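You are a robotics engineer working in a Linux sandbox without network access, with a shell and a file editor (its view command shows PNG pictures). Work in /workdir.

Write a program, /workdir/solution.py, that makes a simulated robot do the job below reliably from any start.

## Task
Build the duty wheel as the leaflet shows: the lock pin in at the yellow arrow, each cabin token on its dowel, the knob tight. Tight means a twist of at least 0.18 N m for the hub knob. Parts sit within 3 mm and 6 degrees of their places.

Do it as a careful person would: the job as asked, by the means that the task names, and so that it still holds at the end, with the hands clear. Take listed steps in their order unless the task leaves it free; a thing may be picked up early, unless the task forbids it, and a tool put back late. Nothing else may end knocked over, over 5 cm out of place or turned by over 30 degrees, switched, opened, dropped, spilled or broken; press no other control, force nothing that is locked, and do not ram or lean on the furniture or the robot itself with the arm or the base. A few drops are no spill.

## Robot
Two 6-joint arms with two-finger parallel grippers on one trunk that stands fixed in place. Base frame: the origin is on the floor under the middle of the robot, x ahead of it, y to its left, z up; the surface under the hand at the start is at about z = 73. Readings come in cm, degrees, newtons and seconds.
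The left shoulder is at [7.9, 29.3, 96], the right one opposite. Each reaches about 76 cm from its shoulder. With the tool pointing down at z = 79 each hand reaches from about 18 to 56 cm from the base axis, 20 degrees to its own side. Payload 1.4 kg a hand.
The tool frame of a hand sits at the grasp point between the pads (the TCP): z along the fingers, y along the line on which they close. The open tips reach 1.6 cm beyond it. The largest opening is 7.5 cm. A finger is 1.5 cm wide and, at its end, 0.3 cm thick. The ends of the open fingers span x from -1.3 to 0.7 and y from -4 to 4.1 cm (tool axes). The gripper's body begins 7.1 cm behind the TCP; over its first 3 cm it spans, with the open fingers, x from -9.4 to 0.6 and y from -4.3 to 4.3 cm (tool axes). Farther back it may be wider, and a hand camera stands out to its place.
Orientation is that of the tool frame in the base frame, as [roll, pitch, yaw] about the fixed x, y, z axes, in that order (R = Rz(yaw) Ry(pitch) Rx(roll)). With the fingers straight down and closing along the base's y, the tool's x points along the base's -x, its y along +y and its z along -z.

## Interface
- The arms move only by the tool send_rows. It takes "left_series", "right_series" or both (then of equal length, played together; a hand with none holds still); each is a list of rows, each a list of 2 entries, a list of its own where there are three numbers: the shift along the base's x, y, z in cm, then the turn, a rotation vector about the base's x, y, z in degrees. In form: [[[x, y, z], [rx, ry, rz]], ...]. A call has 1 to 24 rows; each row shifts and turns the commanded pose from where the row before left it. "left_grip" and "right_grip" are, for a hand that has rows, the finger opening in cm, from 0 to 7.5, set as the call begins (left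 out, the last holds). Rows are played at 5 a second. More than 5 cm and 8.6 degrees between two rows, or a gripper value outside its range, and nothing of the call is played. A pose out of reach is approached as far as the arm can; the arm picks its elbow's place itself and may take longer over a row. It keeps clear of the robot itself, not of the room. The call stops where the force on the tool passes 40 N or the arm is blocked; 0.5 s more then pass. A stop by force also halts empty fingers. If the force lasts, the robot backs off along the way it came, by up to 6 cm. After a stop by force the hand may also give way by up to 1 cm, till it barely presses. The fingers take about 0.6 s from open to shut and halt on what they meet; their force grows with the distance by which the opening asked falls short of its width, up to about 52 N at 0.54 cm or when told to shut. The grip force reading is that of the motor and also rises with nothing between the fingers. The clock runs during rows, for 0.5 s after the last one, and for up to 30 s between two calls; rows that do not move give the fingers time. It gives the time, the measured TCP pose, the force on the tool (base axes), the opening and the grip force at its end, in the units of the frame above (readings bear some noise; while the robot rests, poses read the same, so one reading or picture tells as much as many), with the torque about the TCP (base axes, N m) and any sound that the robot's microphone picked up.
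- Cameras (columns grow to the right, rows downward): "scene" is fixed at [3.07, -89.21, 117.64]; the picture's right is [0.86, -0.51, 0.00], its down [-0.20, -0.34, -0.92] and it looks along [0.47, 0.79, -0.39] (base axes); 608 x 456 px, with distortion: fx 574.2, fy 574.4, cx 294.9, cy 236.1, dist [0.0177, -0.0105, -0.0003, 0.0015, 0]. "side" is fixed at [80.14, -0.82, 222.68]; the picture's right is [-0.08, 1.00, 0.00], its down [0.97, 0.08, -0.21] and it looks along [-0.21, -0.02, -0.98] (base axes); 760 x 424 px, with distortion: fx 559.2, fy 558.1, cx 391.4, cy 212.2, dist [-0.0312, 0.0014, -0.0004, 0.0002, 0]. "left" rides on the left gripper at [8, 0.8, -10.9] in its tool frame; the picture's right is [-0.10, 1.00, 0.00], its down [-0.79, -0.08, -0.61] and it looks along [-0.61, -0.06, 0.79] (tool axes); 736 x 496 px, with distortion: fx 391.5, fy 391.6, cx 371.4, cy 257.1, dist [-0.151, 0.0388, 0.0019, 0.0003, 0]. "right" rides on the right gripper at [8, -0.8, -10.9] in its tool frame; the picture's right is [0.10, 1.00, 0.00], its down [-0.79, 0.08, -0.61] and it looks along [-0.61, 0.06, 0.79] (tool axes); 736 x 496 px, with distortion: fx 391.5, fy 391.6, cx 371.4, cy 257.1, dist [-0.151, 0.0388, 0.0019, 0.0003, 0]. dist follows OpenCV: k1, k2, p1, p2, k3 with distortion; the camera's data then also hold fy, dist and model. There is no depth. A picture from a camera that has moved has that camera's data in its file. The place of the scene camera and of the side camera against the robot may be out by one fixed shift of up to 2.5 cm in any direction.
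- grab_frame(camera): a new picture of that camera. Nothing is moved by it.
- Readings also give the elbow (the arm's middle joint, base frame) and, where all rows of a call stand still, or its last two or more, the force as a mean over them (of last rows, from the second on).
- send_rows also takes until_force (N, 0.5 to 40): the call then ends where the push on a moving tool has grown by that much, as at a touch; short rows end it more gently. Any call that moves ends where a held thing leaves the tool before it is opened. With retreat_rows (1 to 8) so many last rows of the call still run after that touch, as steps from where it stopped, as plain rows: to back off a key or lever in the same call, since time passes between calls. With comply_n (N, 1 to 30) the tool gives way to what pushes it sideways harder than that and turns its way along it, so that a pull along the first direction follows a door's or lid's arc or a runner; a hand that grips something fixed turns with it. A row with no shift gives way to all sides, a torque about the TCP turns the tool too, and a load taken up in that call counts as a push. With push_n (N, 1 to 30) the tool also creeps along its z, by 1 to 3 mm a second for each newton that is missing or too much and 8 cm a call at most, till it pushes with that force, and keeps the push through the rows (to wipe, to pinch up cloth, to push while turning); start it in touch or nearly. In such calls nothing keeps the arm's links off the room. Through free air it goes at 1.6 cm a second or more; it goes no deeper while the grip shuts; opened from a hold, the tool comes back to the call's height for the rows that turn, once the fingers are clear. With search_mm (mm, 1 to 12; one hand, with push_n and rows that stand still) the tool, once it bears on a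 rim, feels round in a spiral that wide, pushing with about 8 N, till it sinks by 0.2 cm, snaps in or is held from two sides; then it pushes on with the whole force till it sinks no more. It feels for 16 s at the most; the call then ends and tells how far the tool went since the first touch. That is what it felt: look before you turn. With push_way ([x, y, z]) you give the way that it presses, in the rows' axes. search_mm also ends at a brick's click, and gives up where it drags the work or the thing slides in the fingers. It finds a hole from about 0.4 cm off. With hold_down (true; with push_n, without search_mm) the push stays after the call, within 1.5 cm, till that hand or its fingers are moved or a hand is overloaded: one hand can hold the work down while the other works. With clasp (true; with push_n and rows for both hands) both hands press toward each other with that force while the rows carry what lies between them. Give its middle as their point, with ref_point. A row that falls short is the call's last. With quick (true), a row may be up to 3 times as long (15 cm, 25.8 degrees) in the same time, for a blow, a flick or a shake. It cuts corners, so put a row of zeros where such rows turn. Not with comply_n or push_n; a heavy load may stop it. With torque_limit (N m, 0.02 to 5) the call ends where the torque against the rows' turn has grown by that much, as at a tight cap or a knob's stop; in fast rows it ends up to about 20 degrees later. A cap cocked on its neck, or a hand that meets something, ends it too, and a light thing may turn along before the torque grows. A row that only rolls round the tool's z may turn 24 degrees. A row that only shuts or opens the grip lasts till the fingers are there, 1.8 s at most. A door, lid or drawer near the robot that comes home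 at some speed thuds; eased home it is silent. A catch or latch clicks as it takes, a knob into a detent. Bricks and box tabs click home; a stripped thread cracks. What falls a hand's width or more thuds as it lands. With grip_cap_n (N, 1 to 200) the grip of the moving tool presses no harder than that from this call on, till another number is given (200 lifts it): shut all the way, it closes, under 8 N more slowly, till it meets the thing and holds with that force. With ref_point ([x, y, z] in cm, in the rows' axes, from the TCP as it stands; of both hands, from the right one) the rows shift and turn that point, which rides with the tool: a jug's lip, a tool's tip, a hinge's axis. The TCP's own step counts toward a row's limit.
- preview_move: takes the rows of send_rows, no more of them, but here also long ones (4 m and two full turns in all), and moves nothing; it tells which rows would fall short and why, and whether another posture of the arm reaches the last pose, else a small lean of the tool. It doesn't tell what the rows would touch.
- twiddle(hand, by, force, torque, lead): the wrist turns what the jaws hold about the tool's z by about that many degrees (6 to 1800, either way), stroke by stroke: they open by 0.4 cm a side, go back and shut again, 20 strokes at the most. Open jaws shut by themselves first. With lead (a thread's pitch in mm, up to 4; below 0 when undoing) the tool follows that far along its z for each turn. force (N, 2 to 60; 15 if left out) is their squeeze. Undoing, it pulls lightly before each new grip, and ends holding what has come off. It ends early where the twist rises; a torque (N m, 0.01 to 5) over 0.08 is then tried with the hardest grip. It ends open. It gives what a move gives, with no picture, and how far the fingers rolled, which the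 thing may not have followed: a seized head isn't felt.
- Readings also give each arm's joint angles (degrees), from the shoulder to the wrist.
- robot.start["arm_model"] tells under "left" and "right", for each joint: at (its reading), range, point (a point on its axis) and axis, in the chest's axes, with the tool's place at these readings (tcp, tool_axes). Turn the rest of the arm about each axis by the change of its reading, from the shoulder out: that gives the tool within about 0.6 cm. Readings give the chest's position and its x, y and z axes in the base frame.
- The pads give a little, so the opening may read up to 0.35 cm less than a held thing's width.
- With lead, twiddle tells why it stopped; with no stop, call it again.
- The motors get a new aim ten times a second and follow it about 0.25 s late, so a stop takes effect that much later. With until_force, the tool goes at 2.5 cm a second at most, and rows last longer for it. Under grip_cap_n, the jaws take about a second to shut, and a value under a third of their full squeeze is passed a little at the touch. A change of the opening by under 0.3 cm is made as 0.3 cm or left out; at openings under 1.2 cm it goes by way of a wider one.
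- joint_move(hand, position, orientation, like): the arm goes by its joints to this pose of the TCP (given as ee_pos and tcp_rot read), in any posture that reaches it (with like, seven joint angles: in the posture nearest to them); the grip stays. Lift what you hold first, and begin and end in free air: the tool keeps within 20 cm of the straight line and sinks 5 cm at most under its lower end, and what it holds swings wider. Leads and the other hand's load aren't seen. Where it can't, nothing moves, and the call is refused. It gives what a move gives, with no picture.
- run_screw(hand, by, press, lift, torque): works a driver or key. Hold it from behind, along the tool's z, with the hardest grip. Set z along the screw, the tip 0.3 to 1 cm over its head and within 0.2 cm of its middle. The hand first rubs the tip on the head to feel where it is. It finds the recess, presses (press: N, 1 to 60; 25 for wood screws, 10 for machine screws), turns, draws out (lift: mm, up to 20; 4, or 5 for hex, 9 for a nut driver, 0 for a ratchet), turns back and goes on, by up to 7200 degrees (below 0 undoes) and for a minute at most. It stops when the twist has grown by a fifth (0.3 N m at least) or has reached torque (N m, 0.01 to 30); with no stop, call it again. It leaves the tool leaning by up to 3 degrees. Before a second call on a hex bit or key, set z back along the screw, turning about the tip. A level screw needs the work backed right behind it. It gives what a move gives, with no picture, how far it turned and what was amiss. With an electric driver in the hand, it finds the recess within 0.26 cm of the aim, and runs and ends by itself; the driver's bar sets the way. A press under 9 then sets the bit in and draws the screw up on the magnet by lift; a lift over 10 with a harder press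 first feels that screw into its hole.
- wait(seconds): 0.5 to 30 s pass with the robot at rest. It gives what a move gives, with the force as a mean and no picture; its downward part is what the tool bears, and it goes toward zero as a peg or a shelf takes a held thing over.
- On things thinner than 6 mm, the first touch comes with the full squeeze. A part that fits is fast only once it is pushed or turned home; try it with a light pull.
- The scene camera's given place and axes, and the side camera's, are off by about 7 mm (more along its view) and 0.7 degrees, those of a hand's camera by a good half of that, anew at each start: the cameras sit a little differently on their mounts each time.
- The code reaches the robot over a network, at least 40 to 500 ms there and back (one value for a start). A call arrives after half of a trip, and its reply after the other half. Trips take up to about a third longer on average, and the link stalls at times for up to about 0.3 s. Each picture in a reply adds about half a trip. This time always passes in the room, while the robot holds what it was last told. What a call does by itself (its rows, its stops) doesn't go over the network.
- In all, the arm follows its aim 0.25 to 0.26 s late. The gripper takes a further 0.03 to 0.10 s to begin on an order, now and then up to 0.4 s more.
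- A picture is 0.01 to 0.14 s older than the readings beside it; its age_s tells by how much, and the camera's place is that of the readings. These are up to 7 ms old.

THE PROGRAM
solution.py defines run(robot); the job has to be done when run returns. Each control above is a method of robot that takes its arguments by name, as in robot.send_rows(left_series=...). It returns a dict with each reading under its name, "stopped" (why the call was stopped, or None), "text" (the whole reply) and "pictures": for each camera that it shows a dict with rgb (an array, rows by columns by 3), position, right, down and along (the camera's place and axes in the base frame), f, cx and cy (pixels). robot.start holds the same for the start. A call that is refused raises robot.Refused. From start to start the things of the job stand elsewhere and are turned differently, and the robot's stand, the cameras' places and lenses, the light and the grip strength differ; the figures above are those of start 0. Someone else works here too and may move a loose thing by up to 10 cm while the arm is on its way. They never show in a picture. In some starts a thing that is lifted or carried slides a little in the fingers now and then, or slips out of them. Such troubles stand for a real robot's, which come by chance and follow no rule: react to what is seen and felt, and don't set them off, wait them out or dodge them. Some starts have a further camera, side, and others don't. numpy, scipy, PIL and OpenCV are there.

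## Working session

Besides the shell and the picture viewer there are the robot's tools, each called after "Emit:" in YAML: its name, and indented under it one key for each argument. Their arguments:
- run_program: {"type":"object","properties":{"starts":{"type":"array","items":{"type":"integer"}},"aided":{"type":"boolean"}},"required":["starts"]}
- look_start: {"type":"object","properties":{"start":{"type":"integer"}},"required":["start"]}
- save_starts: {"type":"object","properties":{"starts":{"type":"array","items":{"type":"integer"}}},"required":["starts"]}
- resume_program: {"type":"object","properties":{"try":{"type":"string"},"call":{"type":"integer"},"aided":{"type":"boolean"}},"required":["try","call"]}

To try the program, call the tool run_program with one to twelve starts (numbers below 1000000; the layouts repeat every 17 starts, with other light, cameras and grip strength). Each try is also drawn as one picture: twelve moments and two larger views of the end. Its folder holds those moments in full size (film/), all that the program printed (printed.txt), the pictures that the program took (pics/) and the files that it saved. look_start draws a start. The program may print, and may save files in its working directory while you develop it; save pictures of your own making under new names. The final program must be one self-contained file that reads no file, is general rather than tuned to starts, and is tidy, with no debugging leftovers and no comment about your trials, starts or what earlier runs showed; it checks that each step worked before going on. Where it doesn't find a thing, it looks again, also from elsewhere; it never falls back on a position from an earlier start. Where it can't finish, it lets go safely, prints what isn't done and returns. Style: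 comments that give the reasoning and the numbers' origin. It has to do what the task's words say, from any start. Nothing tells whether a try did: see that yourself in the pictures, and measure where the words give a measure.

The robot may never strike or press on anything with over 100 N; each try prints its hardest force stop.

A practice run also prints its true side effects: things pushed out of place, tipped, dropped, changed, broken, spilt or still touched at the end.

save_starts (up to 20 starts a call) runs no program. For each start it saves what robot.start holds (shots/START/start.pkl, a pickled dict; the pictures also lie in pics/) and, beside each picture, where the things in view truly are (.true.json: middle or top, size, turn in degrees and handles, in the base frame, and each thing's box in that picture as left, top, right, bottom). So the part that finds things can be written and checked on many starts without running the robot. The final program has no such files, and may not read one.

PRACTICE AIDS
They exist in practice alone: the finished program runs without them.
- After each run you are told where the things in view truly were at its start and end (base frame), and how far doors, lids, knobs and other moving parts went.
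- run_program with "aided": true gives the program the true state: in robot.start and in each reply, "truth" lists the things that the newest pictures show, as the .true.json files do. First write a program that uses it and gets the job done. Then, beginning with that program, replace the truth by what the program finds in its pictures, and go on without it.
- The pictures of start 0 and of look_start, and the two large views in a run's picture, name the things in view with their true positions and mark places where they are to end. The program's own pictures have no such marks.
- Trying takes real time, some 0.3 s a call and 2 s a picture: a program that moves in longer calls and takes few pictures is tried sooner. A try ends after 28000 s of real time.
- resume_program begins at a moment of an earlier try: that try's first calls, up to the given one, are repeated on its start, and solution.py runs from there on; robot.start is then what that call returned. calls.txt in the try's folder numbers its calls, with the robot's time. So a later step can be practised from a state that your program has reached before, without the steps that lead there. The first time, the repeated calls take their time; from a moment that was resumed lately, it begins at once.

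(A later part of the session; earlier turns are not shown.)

Emit:
run_program:
  starts: [2006,2007,2017,2018,2019,2020,2021,2022,2023,2034,2036,2039]

```text
start 2006: the program ran to its end; ended at 1054 s after 492 calls; force stops 0; side effects: none; picture: runs/053_start2006/film.png
truly, at the start (base frame, cm): duty board middle [58.4, -7.9, 76.2], turned -89.0 degrees; spacer ring middle [76.3, 38.5, 73.4], turned 67.0 degrees; brass collar middle [60.7, 11.9, 73.4], turned -41.0 degrees; dowel disc middle [48.6, -40.0, 74.2], turned 155.0 degrees; lock pin middle [65.2, -39.7, 75.7], turned -122.0 degrees; blue cabin token middle [42.1, 24.1, 73.7], turned -107.0 degrees; yellow cabin token middle [51.4, 14.2, 73.7], turned 142.0 degrees; red cabin token middle [32.9, 30.6, 73.7], turned -29.0 degrees; green cabin token middle [32.8, 10.3, 73.7], turned 84.0 degrees; purple cabin token middle [47.4, 34.0, 73.7], turned 19.0 degrees; orange cabin token middle [42.3, 14.8, 73.7], turned -143.0 degrees; hub knob middle [58.6, 30.4, 74.1], turned -72.0 degrees
truly, at the end (base frame, cm): duty board middle [58.4, -7.9, 76.2], turned -89.0 degrees; spacer ring middle [58.5, -7.9, 74.8], turned 24.0 degrees; brass collar middle [58.5, -7.9, 78.1], turned -56.0 degrees; dowel disc middle [58.4, -7.9, 76.5], turned -90.0 degrees; lock pin middle [67.0, -7.8, 76.2], turned -98.0 degrees; blue cabin token middle [64.2, -11.2, 76.8], turned -148.0 degrees; yellow cabin token middle [58.5, -14.5, 76.8], turned 113.0 degrees; red cabin token middle [52.8, -11.2, 76.8], turned -103.0 degrees; green cabin token middle [52.7, -4.6, 76.8], turned 53.0 degrees; purple cabin token middle [58.5, -1.3, 76.8], turned -19.0 degrees; orange cabin token middle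 [64.2, -4.6, 76.8], turned 175.0 degrees; hub knob middle [58.4, -7.9, 79.6], turned -133.0 degrees
The knob was tightened to a reading of 0.42 N m.
The duty wheel is built.

start 2007: the program ran to its end; ended at 997 s after 465 calls; force stops 0; side effects: none; picture: runs/053_start2007/film.png
truly, at the start (base frame, cm): duty board middle [52.7, 2.6, 76.2], turned -91.0 degrees; spacer ring middle [73.7, 32.6, 73.4], turned 6.0 degrees; brass collar middle [32.5, 27.2, 73.4], turned 87.0 degrees; dowel disc middle [37.3, -33.7, 74.2], turned 74.0 degrees; lock pin middle [55.0, -27.4, 75.7], turned 79.0 degrees; blue cabin token middle [21.6, 30.7, 73.7], turned 139.0 degrees; yellow cabin token middle [47.1, 24.9, 73.7], turned -80.0 degrees; red cabin token middle [42.8, 41.1, 73.7], turned 168.0 degrees; green cabin token middle [31.4, 12.2, 73.7], turned -136.0 degrees; purple cabin token middle [65.3, 41.0, 73.7], turned 123.0 degrees; orange cabin token middle [54.9, 23.6, 73.7], turned -94.0 degrees; hub knob middle [57.0, 48.8, 74.1], turned -147.0 degrees
truly, at the end (base frame, cm): duty board middle [52.7, 2.7, 76.2], turned -91.0 degrees; spacer ring middle [52.7, 2.8, 74.8], turned -22.0 degrees; brass collar middle [52.7, 2.8, 78.1], turned 63.0 degrees; dowel disc middle [52.7, 2.7, 76.5], turned -91.0 degrees; lock pin middle [61.2, 2.5, 76.2], turned 108.0 degrees; blue cabin token middle [58.3, -0.6, 76.8], turned 75.0 degrees; yellow cabin token middle [52.6, -3.9, 76.8], turned -111.0 degrees; red cabin token middle [46.9, -0.4, 76.8], turned 112.0 degrees; green cabin token middle [47.0, 6.2, 76.8], turned -132.0 degrees; purple cabin token middle [52.9, 9.4, 76.8], turned 89.0 degrees; orange cabin token middle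 [58.5, 5.9, 76.8], turned -111.0 degrees; hub knob middle [52.7, 2.7, 79.6], turned 148.0 degrees
The knob was tightened to a reading of 0.46 N m.
The duty wheel is built.

start 2017: the program ran to its end; ended at 1024 s after 484 calls; force stops 0; side effects: none; picture: runs/053_start2017/film.png
truly, at the start (base frame, cm): duty board middle [57.5, -6.0, 76.2], turned -90.0 degrees; spacer ring middle [33.2, 1.7, 73.4], turned 17.0 degrees; brass collar middle [33.6, 8.9, 73.4], turned -120.0 degrees; dowel disc middle [51.9, -45.3, 74.2], turned -162.0 degrees; lock pin middle [75.7, -14.7, 75.7], turned -70.0 degrees; blue cabin token middle [43.2, 23.3, 73.7], turned -110.0 degrees; yellow cabin token middle [50.9, 15.3, 73.7], turned -153.0 degrees; red cabin token middle [27.9, 32.2, 73.7], turned -84.0 degrees; green cabin token middle [36.3, 16.1, 73.7], turned 171.0 degrees; purple cabin token middle [60.3, 42.9, 73.7], turned 166.0 degrees; orange cabin token middle [58.5, 19.5, 73.7], turned -177.0 degrees; hub knob middle [46.8, 30.7, 74.1], turned 130.0 degrees
truly, at the end (base frame, cm): duty board middle [57.4, -5.9, 76.2], turned -90.0 degrees; spacer ring middle [57.4, -5.9, 74.8], turned -8.0 degrees; brass collar middle [57.4, -5.9, 78.1], turned -151.0 degrees; dowel disc middle [57.4, -5.9, 76.5], turned -90.0 degrees; lock pin middle [66.0, -5.9, 76.2], turned -27.0 degrees; blue cabin token middle [63.1, -9.2, 76.8], turned -146.0 degrees; yellow cabin token middle [57.4, -12.5, 76.8], turned 180.0 degrees; red cabin token middle [51.7, -9.3, 76.8], turned 168.0 degrees; green cabin token middle [51.6, -2.7, 76.8], turned 144.0 degrees; purple cabin token middle [57.4, 0.7, 76.8], turned 123.0 degrees; orange cabin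 token middle [63.1, -2.6, 76.8], turned 163.0 degrees; hub knob middle [57.4, -5.9, 79.6], turned 70.0 degrees
The knob was tightened to a reading of 0.45 N m.
The duty wheel is built.

start 2018: the program ran to its end; ended at 884 s after 405 calls; force stops 0; side effects: none; picture: runs/053_start2018/film.png
truly, at the start (base frame, cm): duty board middle [49.2, -0.1, 76.2], turned -4.0 degrees; spacer ring middle [63.3, 28.0, 73.4], turned -83.0 degrees; brass collar middle [59.6, 20.3, 73.4], turned -110.0 degrees; dowel disc middle [41.9, -33.0, 74.2], turned -24.0 degrees; lock pin middle [60.8, -25.8, 76.3], turned -94.0 degrees; blue cabin token middle [32.6, 20.5, 73.7], turned -73.0 degrees; yellow cabin token middle [52.1, 20.4, 73.7], turned 32.0 degrees; red cabin token middle [25.7, 36.7, 73.7], turned -46.0 degrees; green cabin token middle [36.2, 30.9, 73.7], turned 25.0 degrees; purple cabin token middle [47.3, 45.2, 73.7], turned 168.0 degrees; orange cabin token middle [50.6, 31.2, 73.7], turned -60.0 degrees; hub knob middle [56.4, 38.9, 74.1], turned 156.0 degrees; pin holder middle [60.8, -25.8, 74.6], turned -94.0 degrees
truly, at the end (base frame, cm): duty board middle [49.2, 0.0, 76.2], turned -4.0 degrees; spacer ring middle [49.2, 0.0, 74.8], turned -115.0 degrees; brass collar middle [49.3, 0.0, 78.1], turned -140.0 degrees; dowel disc middle [49.2, 0.0, 76.5], turned -4.0 degrees; lock pin middle [49.8, 8.6, 76.2], turned -57.0 degrees; blue cabin token middle [53.0, 5.4, 76.8], turned -82.0 degrees; yellow cabin token middle [55.8, -0.6, 76.8], turned 12.0 degrees; red cabin token middle [52.1, -6.0, 76.8], turned -154.0 degrees; green cabin token middle [45.6, -5.5, 76.8], turned -20.0 degrees; purple cabin token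 middle [42.7, 0.5, 76.8], turned 107.0 degrees; orange cabin token middle [46.3, 5.9, 76.8], turned -54.0 degrees; hub knob middle [49.2, 0.0, 79.6], turned 89.0 degrees
The knob was tightened to a reading of 0.40 N m.
The duty wheel is built.

start 2019: the program ran to its end; ended at 971 s after 482 calls; force stops 0; side effects: none; picture: runs/053_start2019/film.png
truly, at the start (base frame, cm): duty board middle [51.8, -5.4, 76.2], turned -92.0 degrees; spacer ring middle [59.2, 23.5, 73.4], turned -14.0 degrees; brass collar middle [22.5, 2.9, 73.4], turned 167.0 degrees; dowel disc middle [48.7, -45.4, 74.2], turned 17.0 degrees; lock pin middle [74.2, -33.6, 75.7], turned 121.0 degrees; blue cabin token middle [31.9, 17.0, 73.7], turned -98.0 degrees; yellow cabin token middle [51.1, 14.4, 73.7], turned -94.0 degrees; red cabin token middle [43.6, 44.3, 73.7], turned 169.0 degrees; green cabin token middle [39.1, 17.8, 73.7], turned -122.0 degrees; purple cabin token middle [38.0, 28.5, 73.7], turned -64.0 degrees; orange cabin token middle [50.6, 25.9, 73.7], turned -61.0 degrees; hub knob middle [62.8, 34.5, 74.1], turned -111.0 degrees; pin holder middle [62.5, -28.0, 74.6], turned -90.0 degrees
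truly, at the end (base frame, cm): duty board middle [51.7, -5.3, 76.2], turned -92.0 degrees; spacer ring middle [51.7, -5.3, 74.8], turned -47.0 degrees; brass collar middle [51.7, -5.4, 78.1], turned 32.0 degrees; dowel disc middle [51.7, -5.3, 76.5], turned -92.0 degrees; lock pin middle [60.2, -5.7, 76.2], turned 177.0 degrees; blue cabin token middle [57.2, -8.8, 76.8], turned -137.0 degrees; yellow cabin token middle [51.5, -11.9, 76.8], turned -119.0 degrees; red cabin token middle [45.8, -8.4, 76.8], turned 102.0 degrees; green cabin token middle [46.1, -1.8, 76.8], turned -142.0 degrees; purple cabin token middle [51.9, 1.3, 76.8], turned -95.0 degrees; orange cabin token middle [57.5, -2.2, 76.8], turned -87.0 degrees; hub knob middle [51.7, -5.3, 79.6], turned -170.0 degrees
The knob was tightened to a reading of 0.39 N m.
The duty wheel is built.

start 2020: the program ran to its end; ended at 1036 s after 469 calls; force stops 0; side effects: none; picture: runs/053_start2020/film.png
truly, at the start (base frame, cm): duty board middle [52.5, -6.0, 76.2], turned -90.0 degrees; spacer ring middle [64.6, 29.8, 73.4], turned -145.0 degrees; brass collar middle [24.2, 7.6, 73.4], turned 168.0 degrees; dowel disc middle [48.0, -35.5, 74.2], turned -20.0 degrees; lock pin middle [67.8, -24.2, 75.7], turned -129.0 degrees; blue cabin token middle [38.4, 26.7, 73.7], turned 126.0 degrees; yellow cabin token middle [51.9, 15.2, 73.7], turned -53.0 degrees; red cabin token middle [45.0, 35.8, 73.7], turned -133.0 degrees; green cabin token middle [32.3, 14.3, 73.7], turned 14.0 degrees; purple cabin token middle [55.3, 31.7, 73.7], turned 124.0 degrees; orange cabin token middle [46.4, 24.3, 73.7], turned -31.0 degrees; hub knob middle [61.6, 17.0, 74.1], turned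 -87.0 degrees; pin holder middle [62.5, -28.0, 74.6], turned -90.0 degrees
truly, at the end (base frame, cm): duty board middle [52.5, -6.0, 76.2], turned -90.0 degrees; spacer ring middle [52.5, -6.0, 74.8], turned 179.0 degrees; brass collar middle [52.5, -6.0, 78.1], turned 117.0 degrees; dowel disc middle [52.5, -6.0, 76.5], turned -91.0 degrees; lock pin middle [61.0, -6.0, 76.2], turned -117.0 degrees; blue cabin token middle [58.2, -9.3, 76.8], turned 68.0 degrees; yellow cabin token middle [52.5, -12.6, 76.8], turned -80.0 degrees; red cabin token middle [46.8, -9.2, 76.8], turned 172.0 degrees; green cabin token middle [46.8, -2.6, 76.8], turned -12.0 degrees; purple cabin token middle [52.6, 0.7, 76.8], turned 89.0 degrees; orange cabin token middle [58.3, -2.7, 76.8], turned -56.0 degrees; hub knob middle [52.5, -6.0, 79.6], turned -136.0 degrees
The knob was tightened to a reading of 0.47 N m.
The duty wheel is built.

start 2021: the program ran to its end; ended at 1130 s after 469 calls; force stops 0; side effects: none; picture: runs/053_start2021/film.png
truly, at the start (base frame, cm): duty board middle [51.0, -11.4, 76.2], turned -94.0 degrees; spacer ring middle [24.2, 5.9, 73.4], turned -4.0 degrees; brass collar middle [41.9, 17.4, 73.4], turned 107.0 degrees; dowel disc middle [42.3, -42.7, 74.2], turned 62.0 degrees; lock pin middle [70.3, -15.9, 75.7], turned 172.0 degrees; blue cabin token middle [31.5, 9.4, 73.7], turned 72.0 degrees; yellow cabin token middle [62.7, 11.9, 73.7], turned 162.0 degrees; red cabin token middle [36.5, 24.6, 73.7], turned 30.0 degrees; green cabin token middle [46.1, 10.4, 73.7], turned -144.0 degrees; purple cabin token middle [53.0, 38.4, 73.7], turned -93.0 degrees; orange cabin token middle [54.7, 15.4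, 73.7], turned -69.0 degrees; hub knob middle [56.7, 22.2, 74.1], turned 9.0 degrees; pin holder middle [62.5, -33.0, 74.6], turned -90.0 degrees
truly, at the end (base frame, cm): duty board middle [51.0, -11.4, 76.2], turned -94.0 degrees; spacer ring middle [51.1, -11.4, 74.8], turned 8.0 degrees; brass collar middle [51.1, -11.4, 78.1], turned 74.0 degrees; dowel disc middle [51.1, -11.4, 76.5], turned -94.0 degrees; lock pin middle [59.6, -12.0, 76.2], turned 177.0 degrees; blue cabin token middle [56.5, -15.1, 76.8], turned 30.0 degrees; yellow cabin token middle [50.6, -17.9, 76.8], turned 101.0 degrees; red cabin token middle [45.2, -14.2, 76.8], turned -9.0 degrees; green cabin token middle [45.6, -7.7, 76.8], turned -162.0 degrees; purple cabin token middle [51.6, -4.8, 76.8], turned -141.0 degrees; orange cabin token middle [57.1, -8.5, 76.8], turned -75.0 degrees; hub knob middle [51.0, -11.4, 79.6], turned -43.0 degrees; pin holder middle [62.5, -33.0, 74.6], turned -90.0 degrees
Trouble: the disc is not where it was.
The knob was tightened to a reading of 0.37 N m.
The duty wheel is built.

start 2022: the program ran to its end; ended at 1194 s after 513 calls; force stops 0; side effects: none; picture: runs/053_start2022/film.png
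truly, at the start (base frame, cm): duty board middle [37.5, -15.7, 76.2], turned 98.0 degrees; spacer ring middle [64.1, 0.3, 73.4], turned -133.0 degrees; brass collar middle [32.6, 15.8, 73.4], turned 122.0 degrees; dowel disc middle [44.8, -51.1, 74.2], turned -166.0 degrees; lock pin middle [64.9, -20.9, 75.7], turned 96.0 degrees; blue cabin token middle [51.9, 25.5, 73.7], turned -132.0 degrees; yellow cabin token middle [53.7, 7.6, 73.7], turned -72.0 degrees; red cabin token middle [26.4, 24.6, 73.7], turned 49.0 degrees; green cabin token middle [32.9, 9.6, 73.7], turned -99.0 degrees; purple cabin token middle [55.5, 36.6, 73.7], turned -108.0 degrees; orange cabin token middle [40.8, 11.2, 73.7], turned -161.0 degrees; hub knob middle [68.9, 29.7, 74.1], turned -101.0 degrees
truly, at the end (base frame, cm): duty board middle [37.6, -15.6, 76.2], turned 98.0 degrees; spacer ring middle [37.6, -15.6, 74.8], turned -137.0 degrees; brass collar middle [37.6, -15.6, 78.1], turned 85.0 degrees; dowel disc middle [37.6, -15.6, 76.5], turned 99.0 degrees; lock pin middle [29.1, -16.8, 76.2], turned 144.0 degrees; blue cabin token middle [31.5, -13.2, 76.8], turned 146.0 degrees; yellow cabin token middle [36.6, -9.1, 76.8], turned -97.0 degrees; red cabin token middle [42.8, -11.4, 76.8], turned 7.0 degrees; green cabin token middle [43.7, -18.0, 76.8], turned -136.0 degrees; purple cabin token middle [38.6, -22.1, 76.8], turned -175.0 degrees; orange cabin token middle [32.5, -19.7, 76.8], turned 154.0 degrees; hub knob middle [37.6, -15.6, 79.6], turned 176.0 degrees
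The knob was tightened to a reading of 0.42 N m.
The duty wheel is built.

start 2023: the program ran to its end; ended at 1152 s after 486 calls; force stops 0; side effects: none; picture: runs/053_start2023/film.png
truly, at the start (base frame, cm): duty board middle [58.4, -7.9, 76.2], turned -89.0 degrees; spacer ring middle [76.3, 38.5, 73.4], turned 67.0 degrees; brass collar middle [60.7, 11.9, 73.4], turned -41.0 degrees; dowel disc middle [48.6, -40.0, 74.2], turned 155.0 degrees; lock pin middle [65.2, -39.7, 75.7], turned -122.0 degrees; blue cabin token middle [42.1, 24.1, 73.7], turned -107.0 degrees; yellow cabin token middle [51.4, 14.2, 73.7], turned 142.0 degrees; red cabin token middle [32.9, 30.6, 73.7], turned -29.0 degrees; green cabin token middle [32.8, 10.3, 73.7], turned 84.0 degrees; purple cabin token middle [47.4, 34.0, 73.7], turned 19.0 degrees; orange cabin token middle [42.3, 14.8, 73.7], turned -143.0 degrees; hub knob middle [58.6, 30.4, 74.1], turned -72.0 degrees
truly, at the end (base frame, cm): duty board middle [58.4, -7.9, 76.2], turned -89.0 degrees; spacer ring middle [58.4, -7.8, 74.8], turned 22.0 degrees; brass collar middle [58.4, -7.9, 78.1], turned -56.0 degrees; dowel disc middle [58.4, -7.9, 76.5], turned -88.0 degrees; lock pin middle [67.0, -7.6, 76.2], turned -93.0 degrees; blue cabin token middle [64.3, -11.0, 76.8], turned -145.0 degrees; yellow cabin token middle [58.7, -14.5, 76.8], turned 114.0 degrees; red cabin token middle [52.8, -11.4, 76.8], turned -102.0 degrees; green cabin token middle [52.5, -4.8, 76.8], turned 56.0 degrees; purple cabin token middle [58.2, -1.3, 76.8], turned -19.0 degrees; orange cabin token middle [64.0, -4.3, 76.8], turned -180.0 degrees; hub knob middle [58.4, -7.9, 79.6], turned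 -129.0 degrees
The knob was tightened to a reading of 0.48 N m.
The duty wheel is built.

start 2034: the program ran to its end; ended at 1386 s after 622 calls; force stops 0; side effects: none; picture: runs/053_start2034/film.png
truly, at the start (base frame, cm): duty board middle [57.5, -6.0, 76.2], turned -90.0 degrees; spacer ring middle [33.2, 1.7, 73.4], turned 17.0 degrees; brass collar middle [33.6, 8.9, 73.4], turned -120.0 degrees; dowel disc middle [51.9, -45.3, 74.2], turned -162.0 degrees; lock pin middle [75.7, -14.7, 75.7], turned -70.0 degrees; blue cabin token middle [43.2, 23.3, 73.7], turned -110.0 degrees; yellow cabin token middle [50.9, 15.3, 73.7], turned -153.0 degrees; red cabin token middle [27.9, 32.2, 73.7], turned -84.0 degrees; green cabin token middle [36.3, 16.1, 73.7], turned 171.0 degrees; purple cabin token middle [60.3, 42.9, 73.7], turned 166.0 degrees; orange cabin token middle [58.5, 19.5, 73.7], turned -177.0 degrees; hub knob middle [46.8, 30.7, 74.1], turned 130.0 degrees
truly, at the end (base frame, cm): duty board middle [57.4, -6.0, 76.2], turned -90.0 degrees; spacer ring middle [57.4, -5.9, 74.8], turned -6.0 degrees; brass collar middle [57.4, -6.0, 78.1], turned -150.0 degrees; dowel disc middle [57.4, -6.0, 76.5], turned -90.0 degrees; lock pin middle [66.0, -6.0, 76.2], turned -27.0 degrees; blue cabin token middle [63.2, -9.2, 76.8], turned -146.0 degrees; yellow cabin token middle [57.5, -12.6, 76.8], turned 180.0 degrees; red cabin token middle [51.8, -9.3, 76.8], turned 168.0 degrees; green cabin token middle [51.6, -2.7, 76.8], turned 144.0 degrees; purple cabin token middle [57.4, 0.6, 76.8], turned 123.0 degrees; orange cabin token middle [63.1, -2.6, 76.8], turned 163.0 degrees; hub knob middle [57.4,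 -6.0, 79.6], turned 69.0 degrees
The knob was tightened to a reading of 0.44 N m.
The duty wheel is built.

start 2036: the program ran to its end; ended at 1029 s after 453 calls; force stops 0; side effects: none; picture: runs/053_start2036/film.png
truly, at the start (base frame, cm): duty board middle [51.8, -5.4, 76.2], turned -92.0 degrees; spacer ring middle [59.2, 23.5, 73.4], turned -14.0 degrees; brass collar middle [22.5, 2.9, 73.4], turned 167.0 degrees; dowel disc middle [48.7, -45.4, 74.2], turned 17.0 degrees; lock pin middle [74.2, -33.6, 75.7], turned 121.0 degrees; blue cabin token middle [31.9, 17.0, 73.7], turned -98.0 degrees; yellow cabin token middle [51.1, 14.4, 73.7], turned -94.0 degrees; red cabin token middle [43.6, 44.3, 73.7], turned 169.0 degrees; green cabin token middle [39.1, 17.8, 73.7], turned -122.0 degrees; purple cabin token middle [38.0, 28.5, 73.7], turned -64.0 degrees; orange cabin token middle [50.6, 25.9, 73.7], turned -61.0 degrees; hub knob middle [62.8, 34.5, 74.1], turned -111.0 degrees; pin holder middle [62.5, -28.0, 74.6], turned -90.0 degrees
truly, at the end (base frame, cm): duty board middle [51.8, -5.3, 76.2], turned -92.0 degrees; spacer ring middle [51.8, -5.3, 74.8], turned -48.0 degrees; brass collar middle [51.8, -5.3, 78.1], turned -128.0 degrees; dowel disc middle [51.8, -5.3, 76.5], turned -93.0 degrees; lock pin middle [60.3, -5.6, 76.2], turned 176.0 degrees; blue cabin token middle [57.4, -8.8, 76.8], turned -139.0 degrees; yellow cabin token middle [51.5, -11.9, 76.8], turned -126.0 degrees; red cabin token middle [46.0, -8.3, 76.8], turned 101.0 degrees; green cabin token middle [46.2, -1.7, 76.8], turned -143.0 degrees; purple cabin token middle [52.1, 1.3, 76.8], turned -94.0 degrees; orange cabin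 token middle [57.7, -2.2, 76.8], turned -88.0 degrees; hub knob middle [51.8, -5.3, 79.6], turned -171.0 degrees
The knob was tightened to a reading of 0.49 N m.
The duty wheel is built.

start 2039: the program ran to its end; ended at 944 s after 461 calls; force stops 0; side effects: none; picture: runs/053_start2039/film.png
truly, at the start (base frame, cm): duty board middle [37.5, -15.7, 76.2], turned 98.0 degrees; spacer ring middle [64.1, 0.3, 73.4], turned -133.0 degrees; brass collar middle [32.6, 15.8, 73.4], turned 122.0 degrees; dowel disc middle [44.8, -51.1, 74.2], turned -166.0 degrees; lock pin middle [64.9, -20.9, 75.7], turned 96.0 degrees; blue cabin token middle [51.9, 25.5, 73.7], turned -132.0 degrees; yellow cabin token middle [53.7, 7.6, 73.7], turned -72.0 degrees; red cabin token middle [26.4, 24.6, 73.7], turned 49.0 degrees; green cabin token middle [32.9, 9.6, 73.7], turned -99.0 degrees; purple cabin token middle [55.5, 36.6, 73.7], turned -108.0 degrees; orange cabin token middle [40.8, 11.2, 73.7], turned -161.0 degrees; hub knob middle [68.9, 29.7, 74.1], turned -101.0 degrees; pin holder middle [62.5, -33.0, 74.6], turned -90.0 degrees
truly, at the end (base frame, cm): duty board middle [37.6, -15.6, 76.2], turned 98.0 degrees; spacer ring middle [37.6, -15.6, 74.8], turned -137.0 degrees; brass collar middle [37.6, -15.7, 78.1], turned 84.0 degrees; dowel disc middle [37.6, -15.6, 76.5], turned 99.0 degrees; lock pin middle [29.1, -16.9, 76.2], turned 144.0 degrees; blue cabin token middle [31.5, -13.2, 76.8], turned 146.0 degrees; yellow cabin token middle [36.6, -9.1, 76.8], turned -97.0 degrees; red cabin token middle [42.7, -11.5, 76.8], turned 7.0 degrees; green cabin token middle [43.7, -18.1, 76.8], turned -137.0 degrees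; purple cabin token middle [38.6, -22.2, 76.8], turned -173.0 degrees; orange cabin token middle [32.5, -19.8, 76.8], turned 156.0 degrees; hub knob middle [37.6, -15.6, 79.6], turned 179.0 degrees
The knob was tightened to a reading of 0.39 N m.
The duty wheel is built.
```

```bash
cd /workdir; cmp solution.py w/tidy_052.py && echo same; wc -l solution.py; sed -n 1,40p w/measure.py; ls runs | grep 053
```

```text
same
2033 solution.py
import numpy as np, sys
# per start: board x y yaw | disc x y yaw | pin | blue yellow red green purple orange | collar | knob   (x y each)
def report(rows):
    for line in rows.strip().split('\n'):
        s,*v=line.split(); v=np.array(v,float); b,yaw=v[:2],v[2]; d,dyaw=v[3:5],v[5]; p=v[6:].reshape(-1,2)
        R=lambda a:np.array([[np.cos(np.radians(a)),-np.sin(np.radians(a))],[np.sin(np.radians(a)),np.cos(np.radians(a))]])
        seats=[b+R(yaw)@[0,8.6]]+[d+R(dyaw-30-60*k)@[0,6.6] for k in range(6)]+[b,b]
        e=np.linalg.norm(p-seats,axis=1)*10
        print(s,'disc %.1f mm %+.0f deg'%(np.linalg.norm(d-b)*10,dyaw-yaw),'pin %.1f'%e[0],'worst token %.1f'%e[1:7].max(),'collar %.1f knob %.1f'%tuple(e[7:]))
report(sys.stdin.read())
053_start2006
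053_start2007
053_start2017
053_start2018
053_start2019
053_start2020
053_start2021
053_start2022
053_start2023
053_start2034
053_start2036
053_start2039
```

```bash
cd /workdir; ls runs/053_start2006 runs/053_start2006/film; tail -n 12 runs/053_start2006/printed.txt; for d in runs/053_*; do echo $d $(tail -n 1 $d/printed.txt); done
```

```text
runs/053_start2006:
calls.txt
film
film.png
pics
printed.txt
solution.py

runs/053_start2006/film:
00_0s.png
01_32s.png
02_62s.png
03_105s.png
04_184s.png
05_264s.png
06_328s.png
07_462s.png
08_643s.png
09_848s.png
10_945s.png
11_1054s.png
The knob was tightened to a reading of 0.42 N m.
The duty wheel is built.
runs/053_start2006 The duty wheel is built.
runs/053_start2007 The duty wheel is built.
runs/053_start2017 The duty wheel is built.
runs/053_start2018 The duty wheel is built.
runs/053_start2019 The duty wheel is built.
runs/053_start2020 The duty wheel is built.
runs/053_start2021 The duty wheel is built.
runs/053_start2022 The duty wheel is built.
runs/053_start2023 The duty wheel is built.
runs/053_start2034 The duty wheel is built.
runs/053_start2036 The duty wheel is built.
runs/053_start2039 The duty wheel is built.
```

```bash
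cd /workdir; python - <<'E'
from PIL import Image
import glob
fs=sorted(glob.glob('runs/053_*/film.png'))
print(Image.open(fs[0]).size)
E
```

```text
(1280, 1000)
```

View /workdir/runs/053_start2021/film.png

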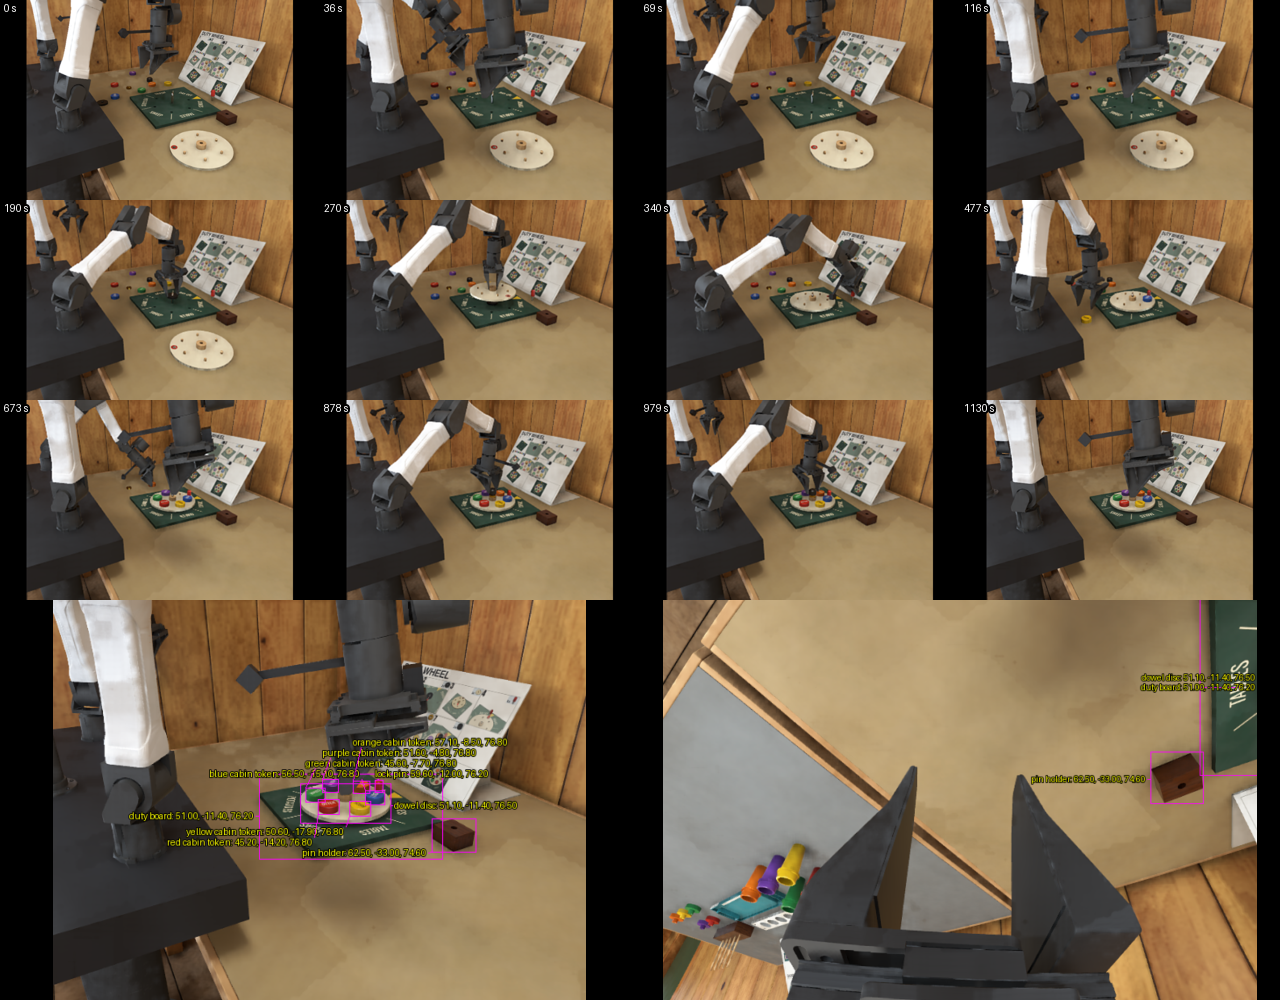

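```bash
cd /workdir; ls runs/053_start2006/pics | tail -n 8; python - <<'E'
from PIL import Image, ImageDraw
import glob
ds=sorted(glob.glob('runs/053_*'))
M=Image.new('RGB',(4*460,3*310))
for i,d in enumerate(ds):
    fs=sorted(glob.glob(d+'/pics/*right*.png')+glob.glob(d+'/pics/*left*.png'), key=lambda f:int(f.split('/')[-1].split('_')[0]))
    im=Image.open(fs[-2]).convert('RGB').resize((460,310))
    ImageDraw.Draw(im).text((4,4),d[-4:]+' '+fs[-2].split('/')[-1],fill=(255,255,0))
    M.paste(im,((i%4)*460,(i//4)*310))
M.save('w/end053.png')
E
```

```text
504_right.json
504_right.png
518_right.json
518_right.png
530_right.json
530_right.png
542_right.json
542_right.png
```

View /workdir/w/end053.png

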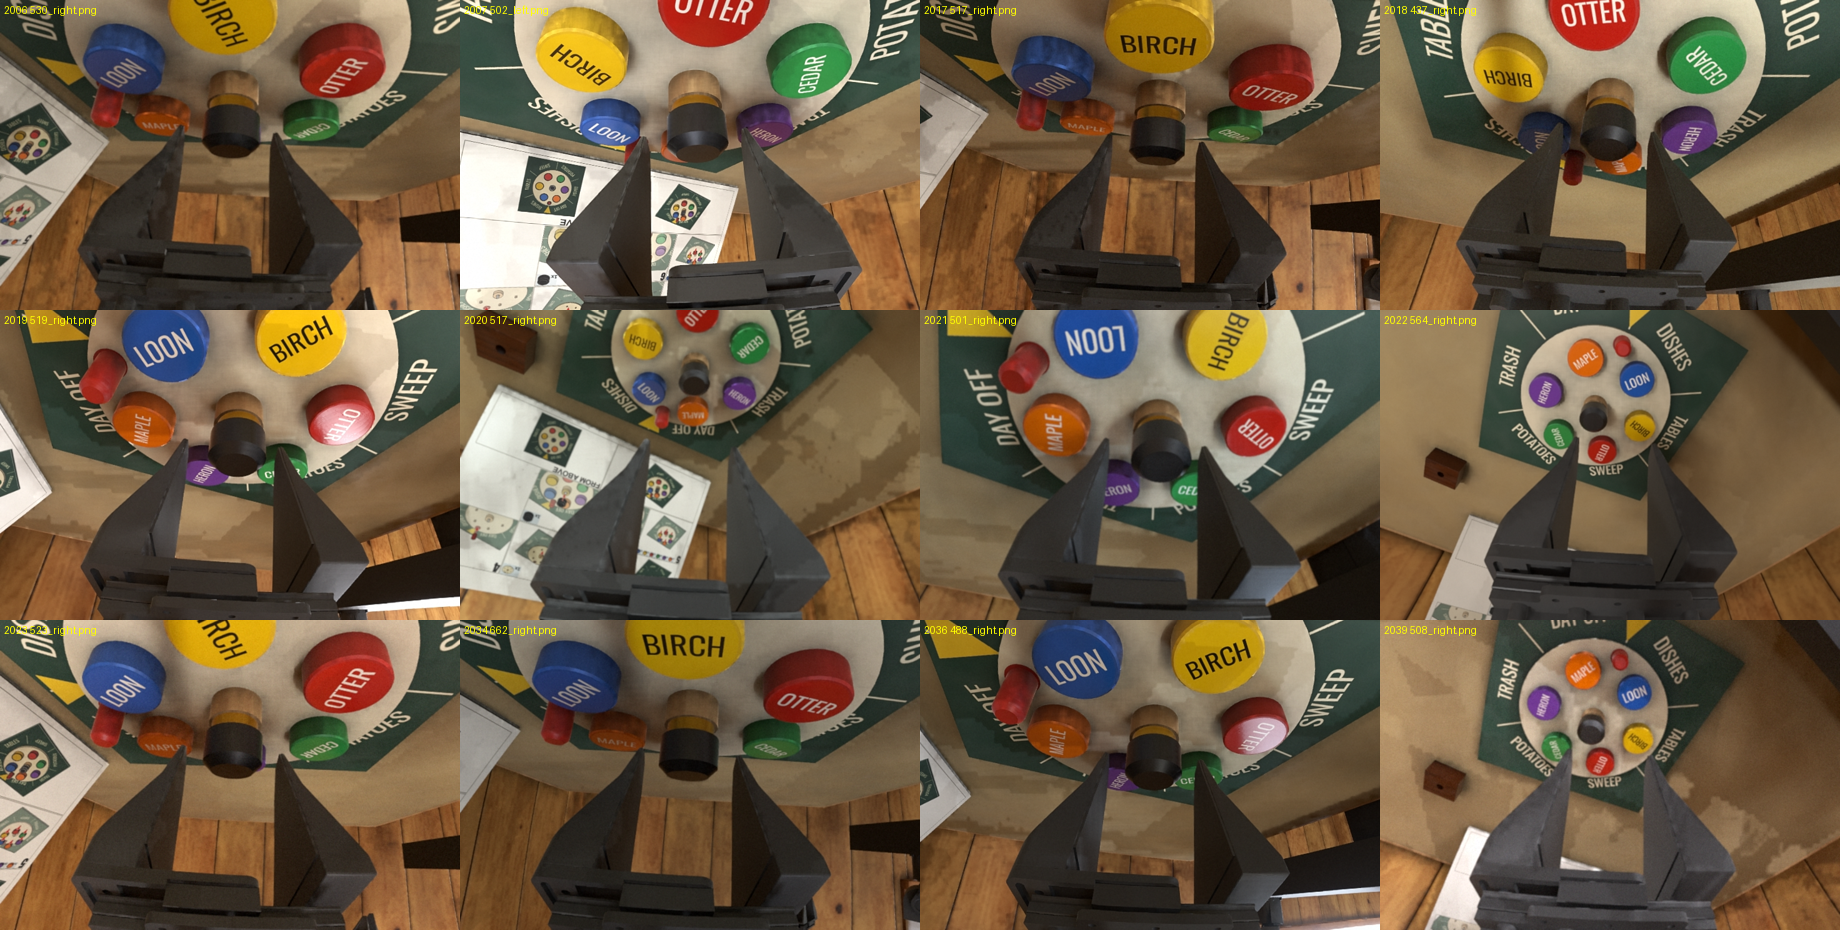

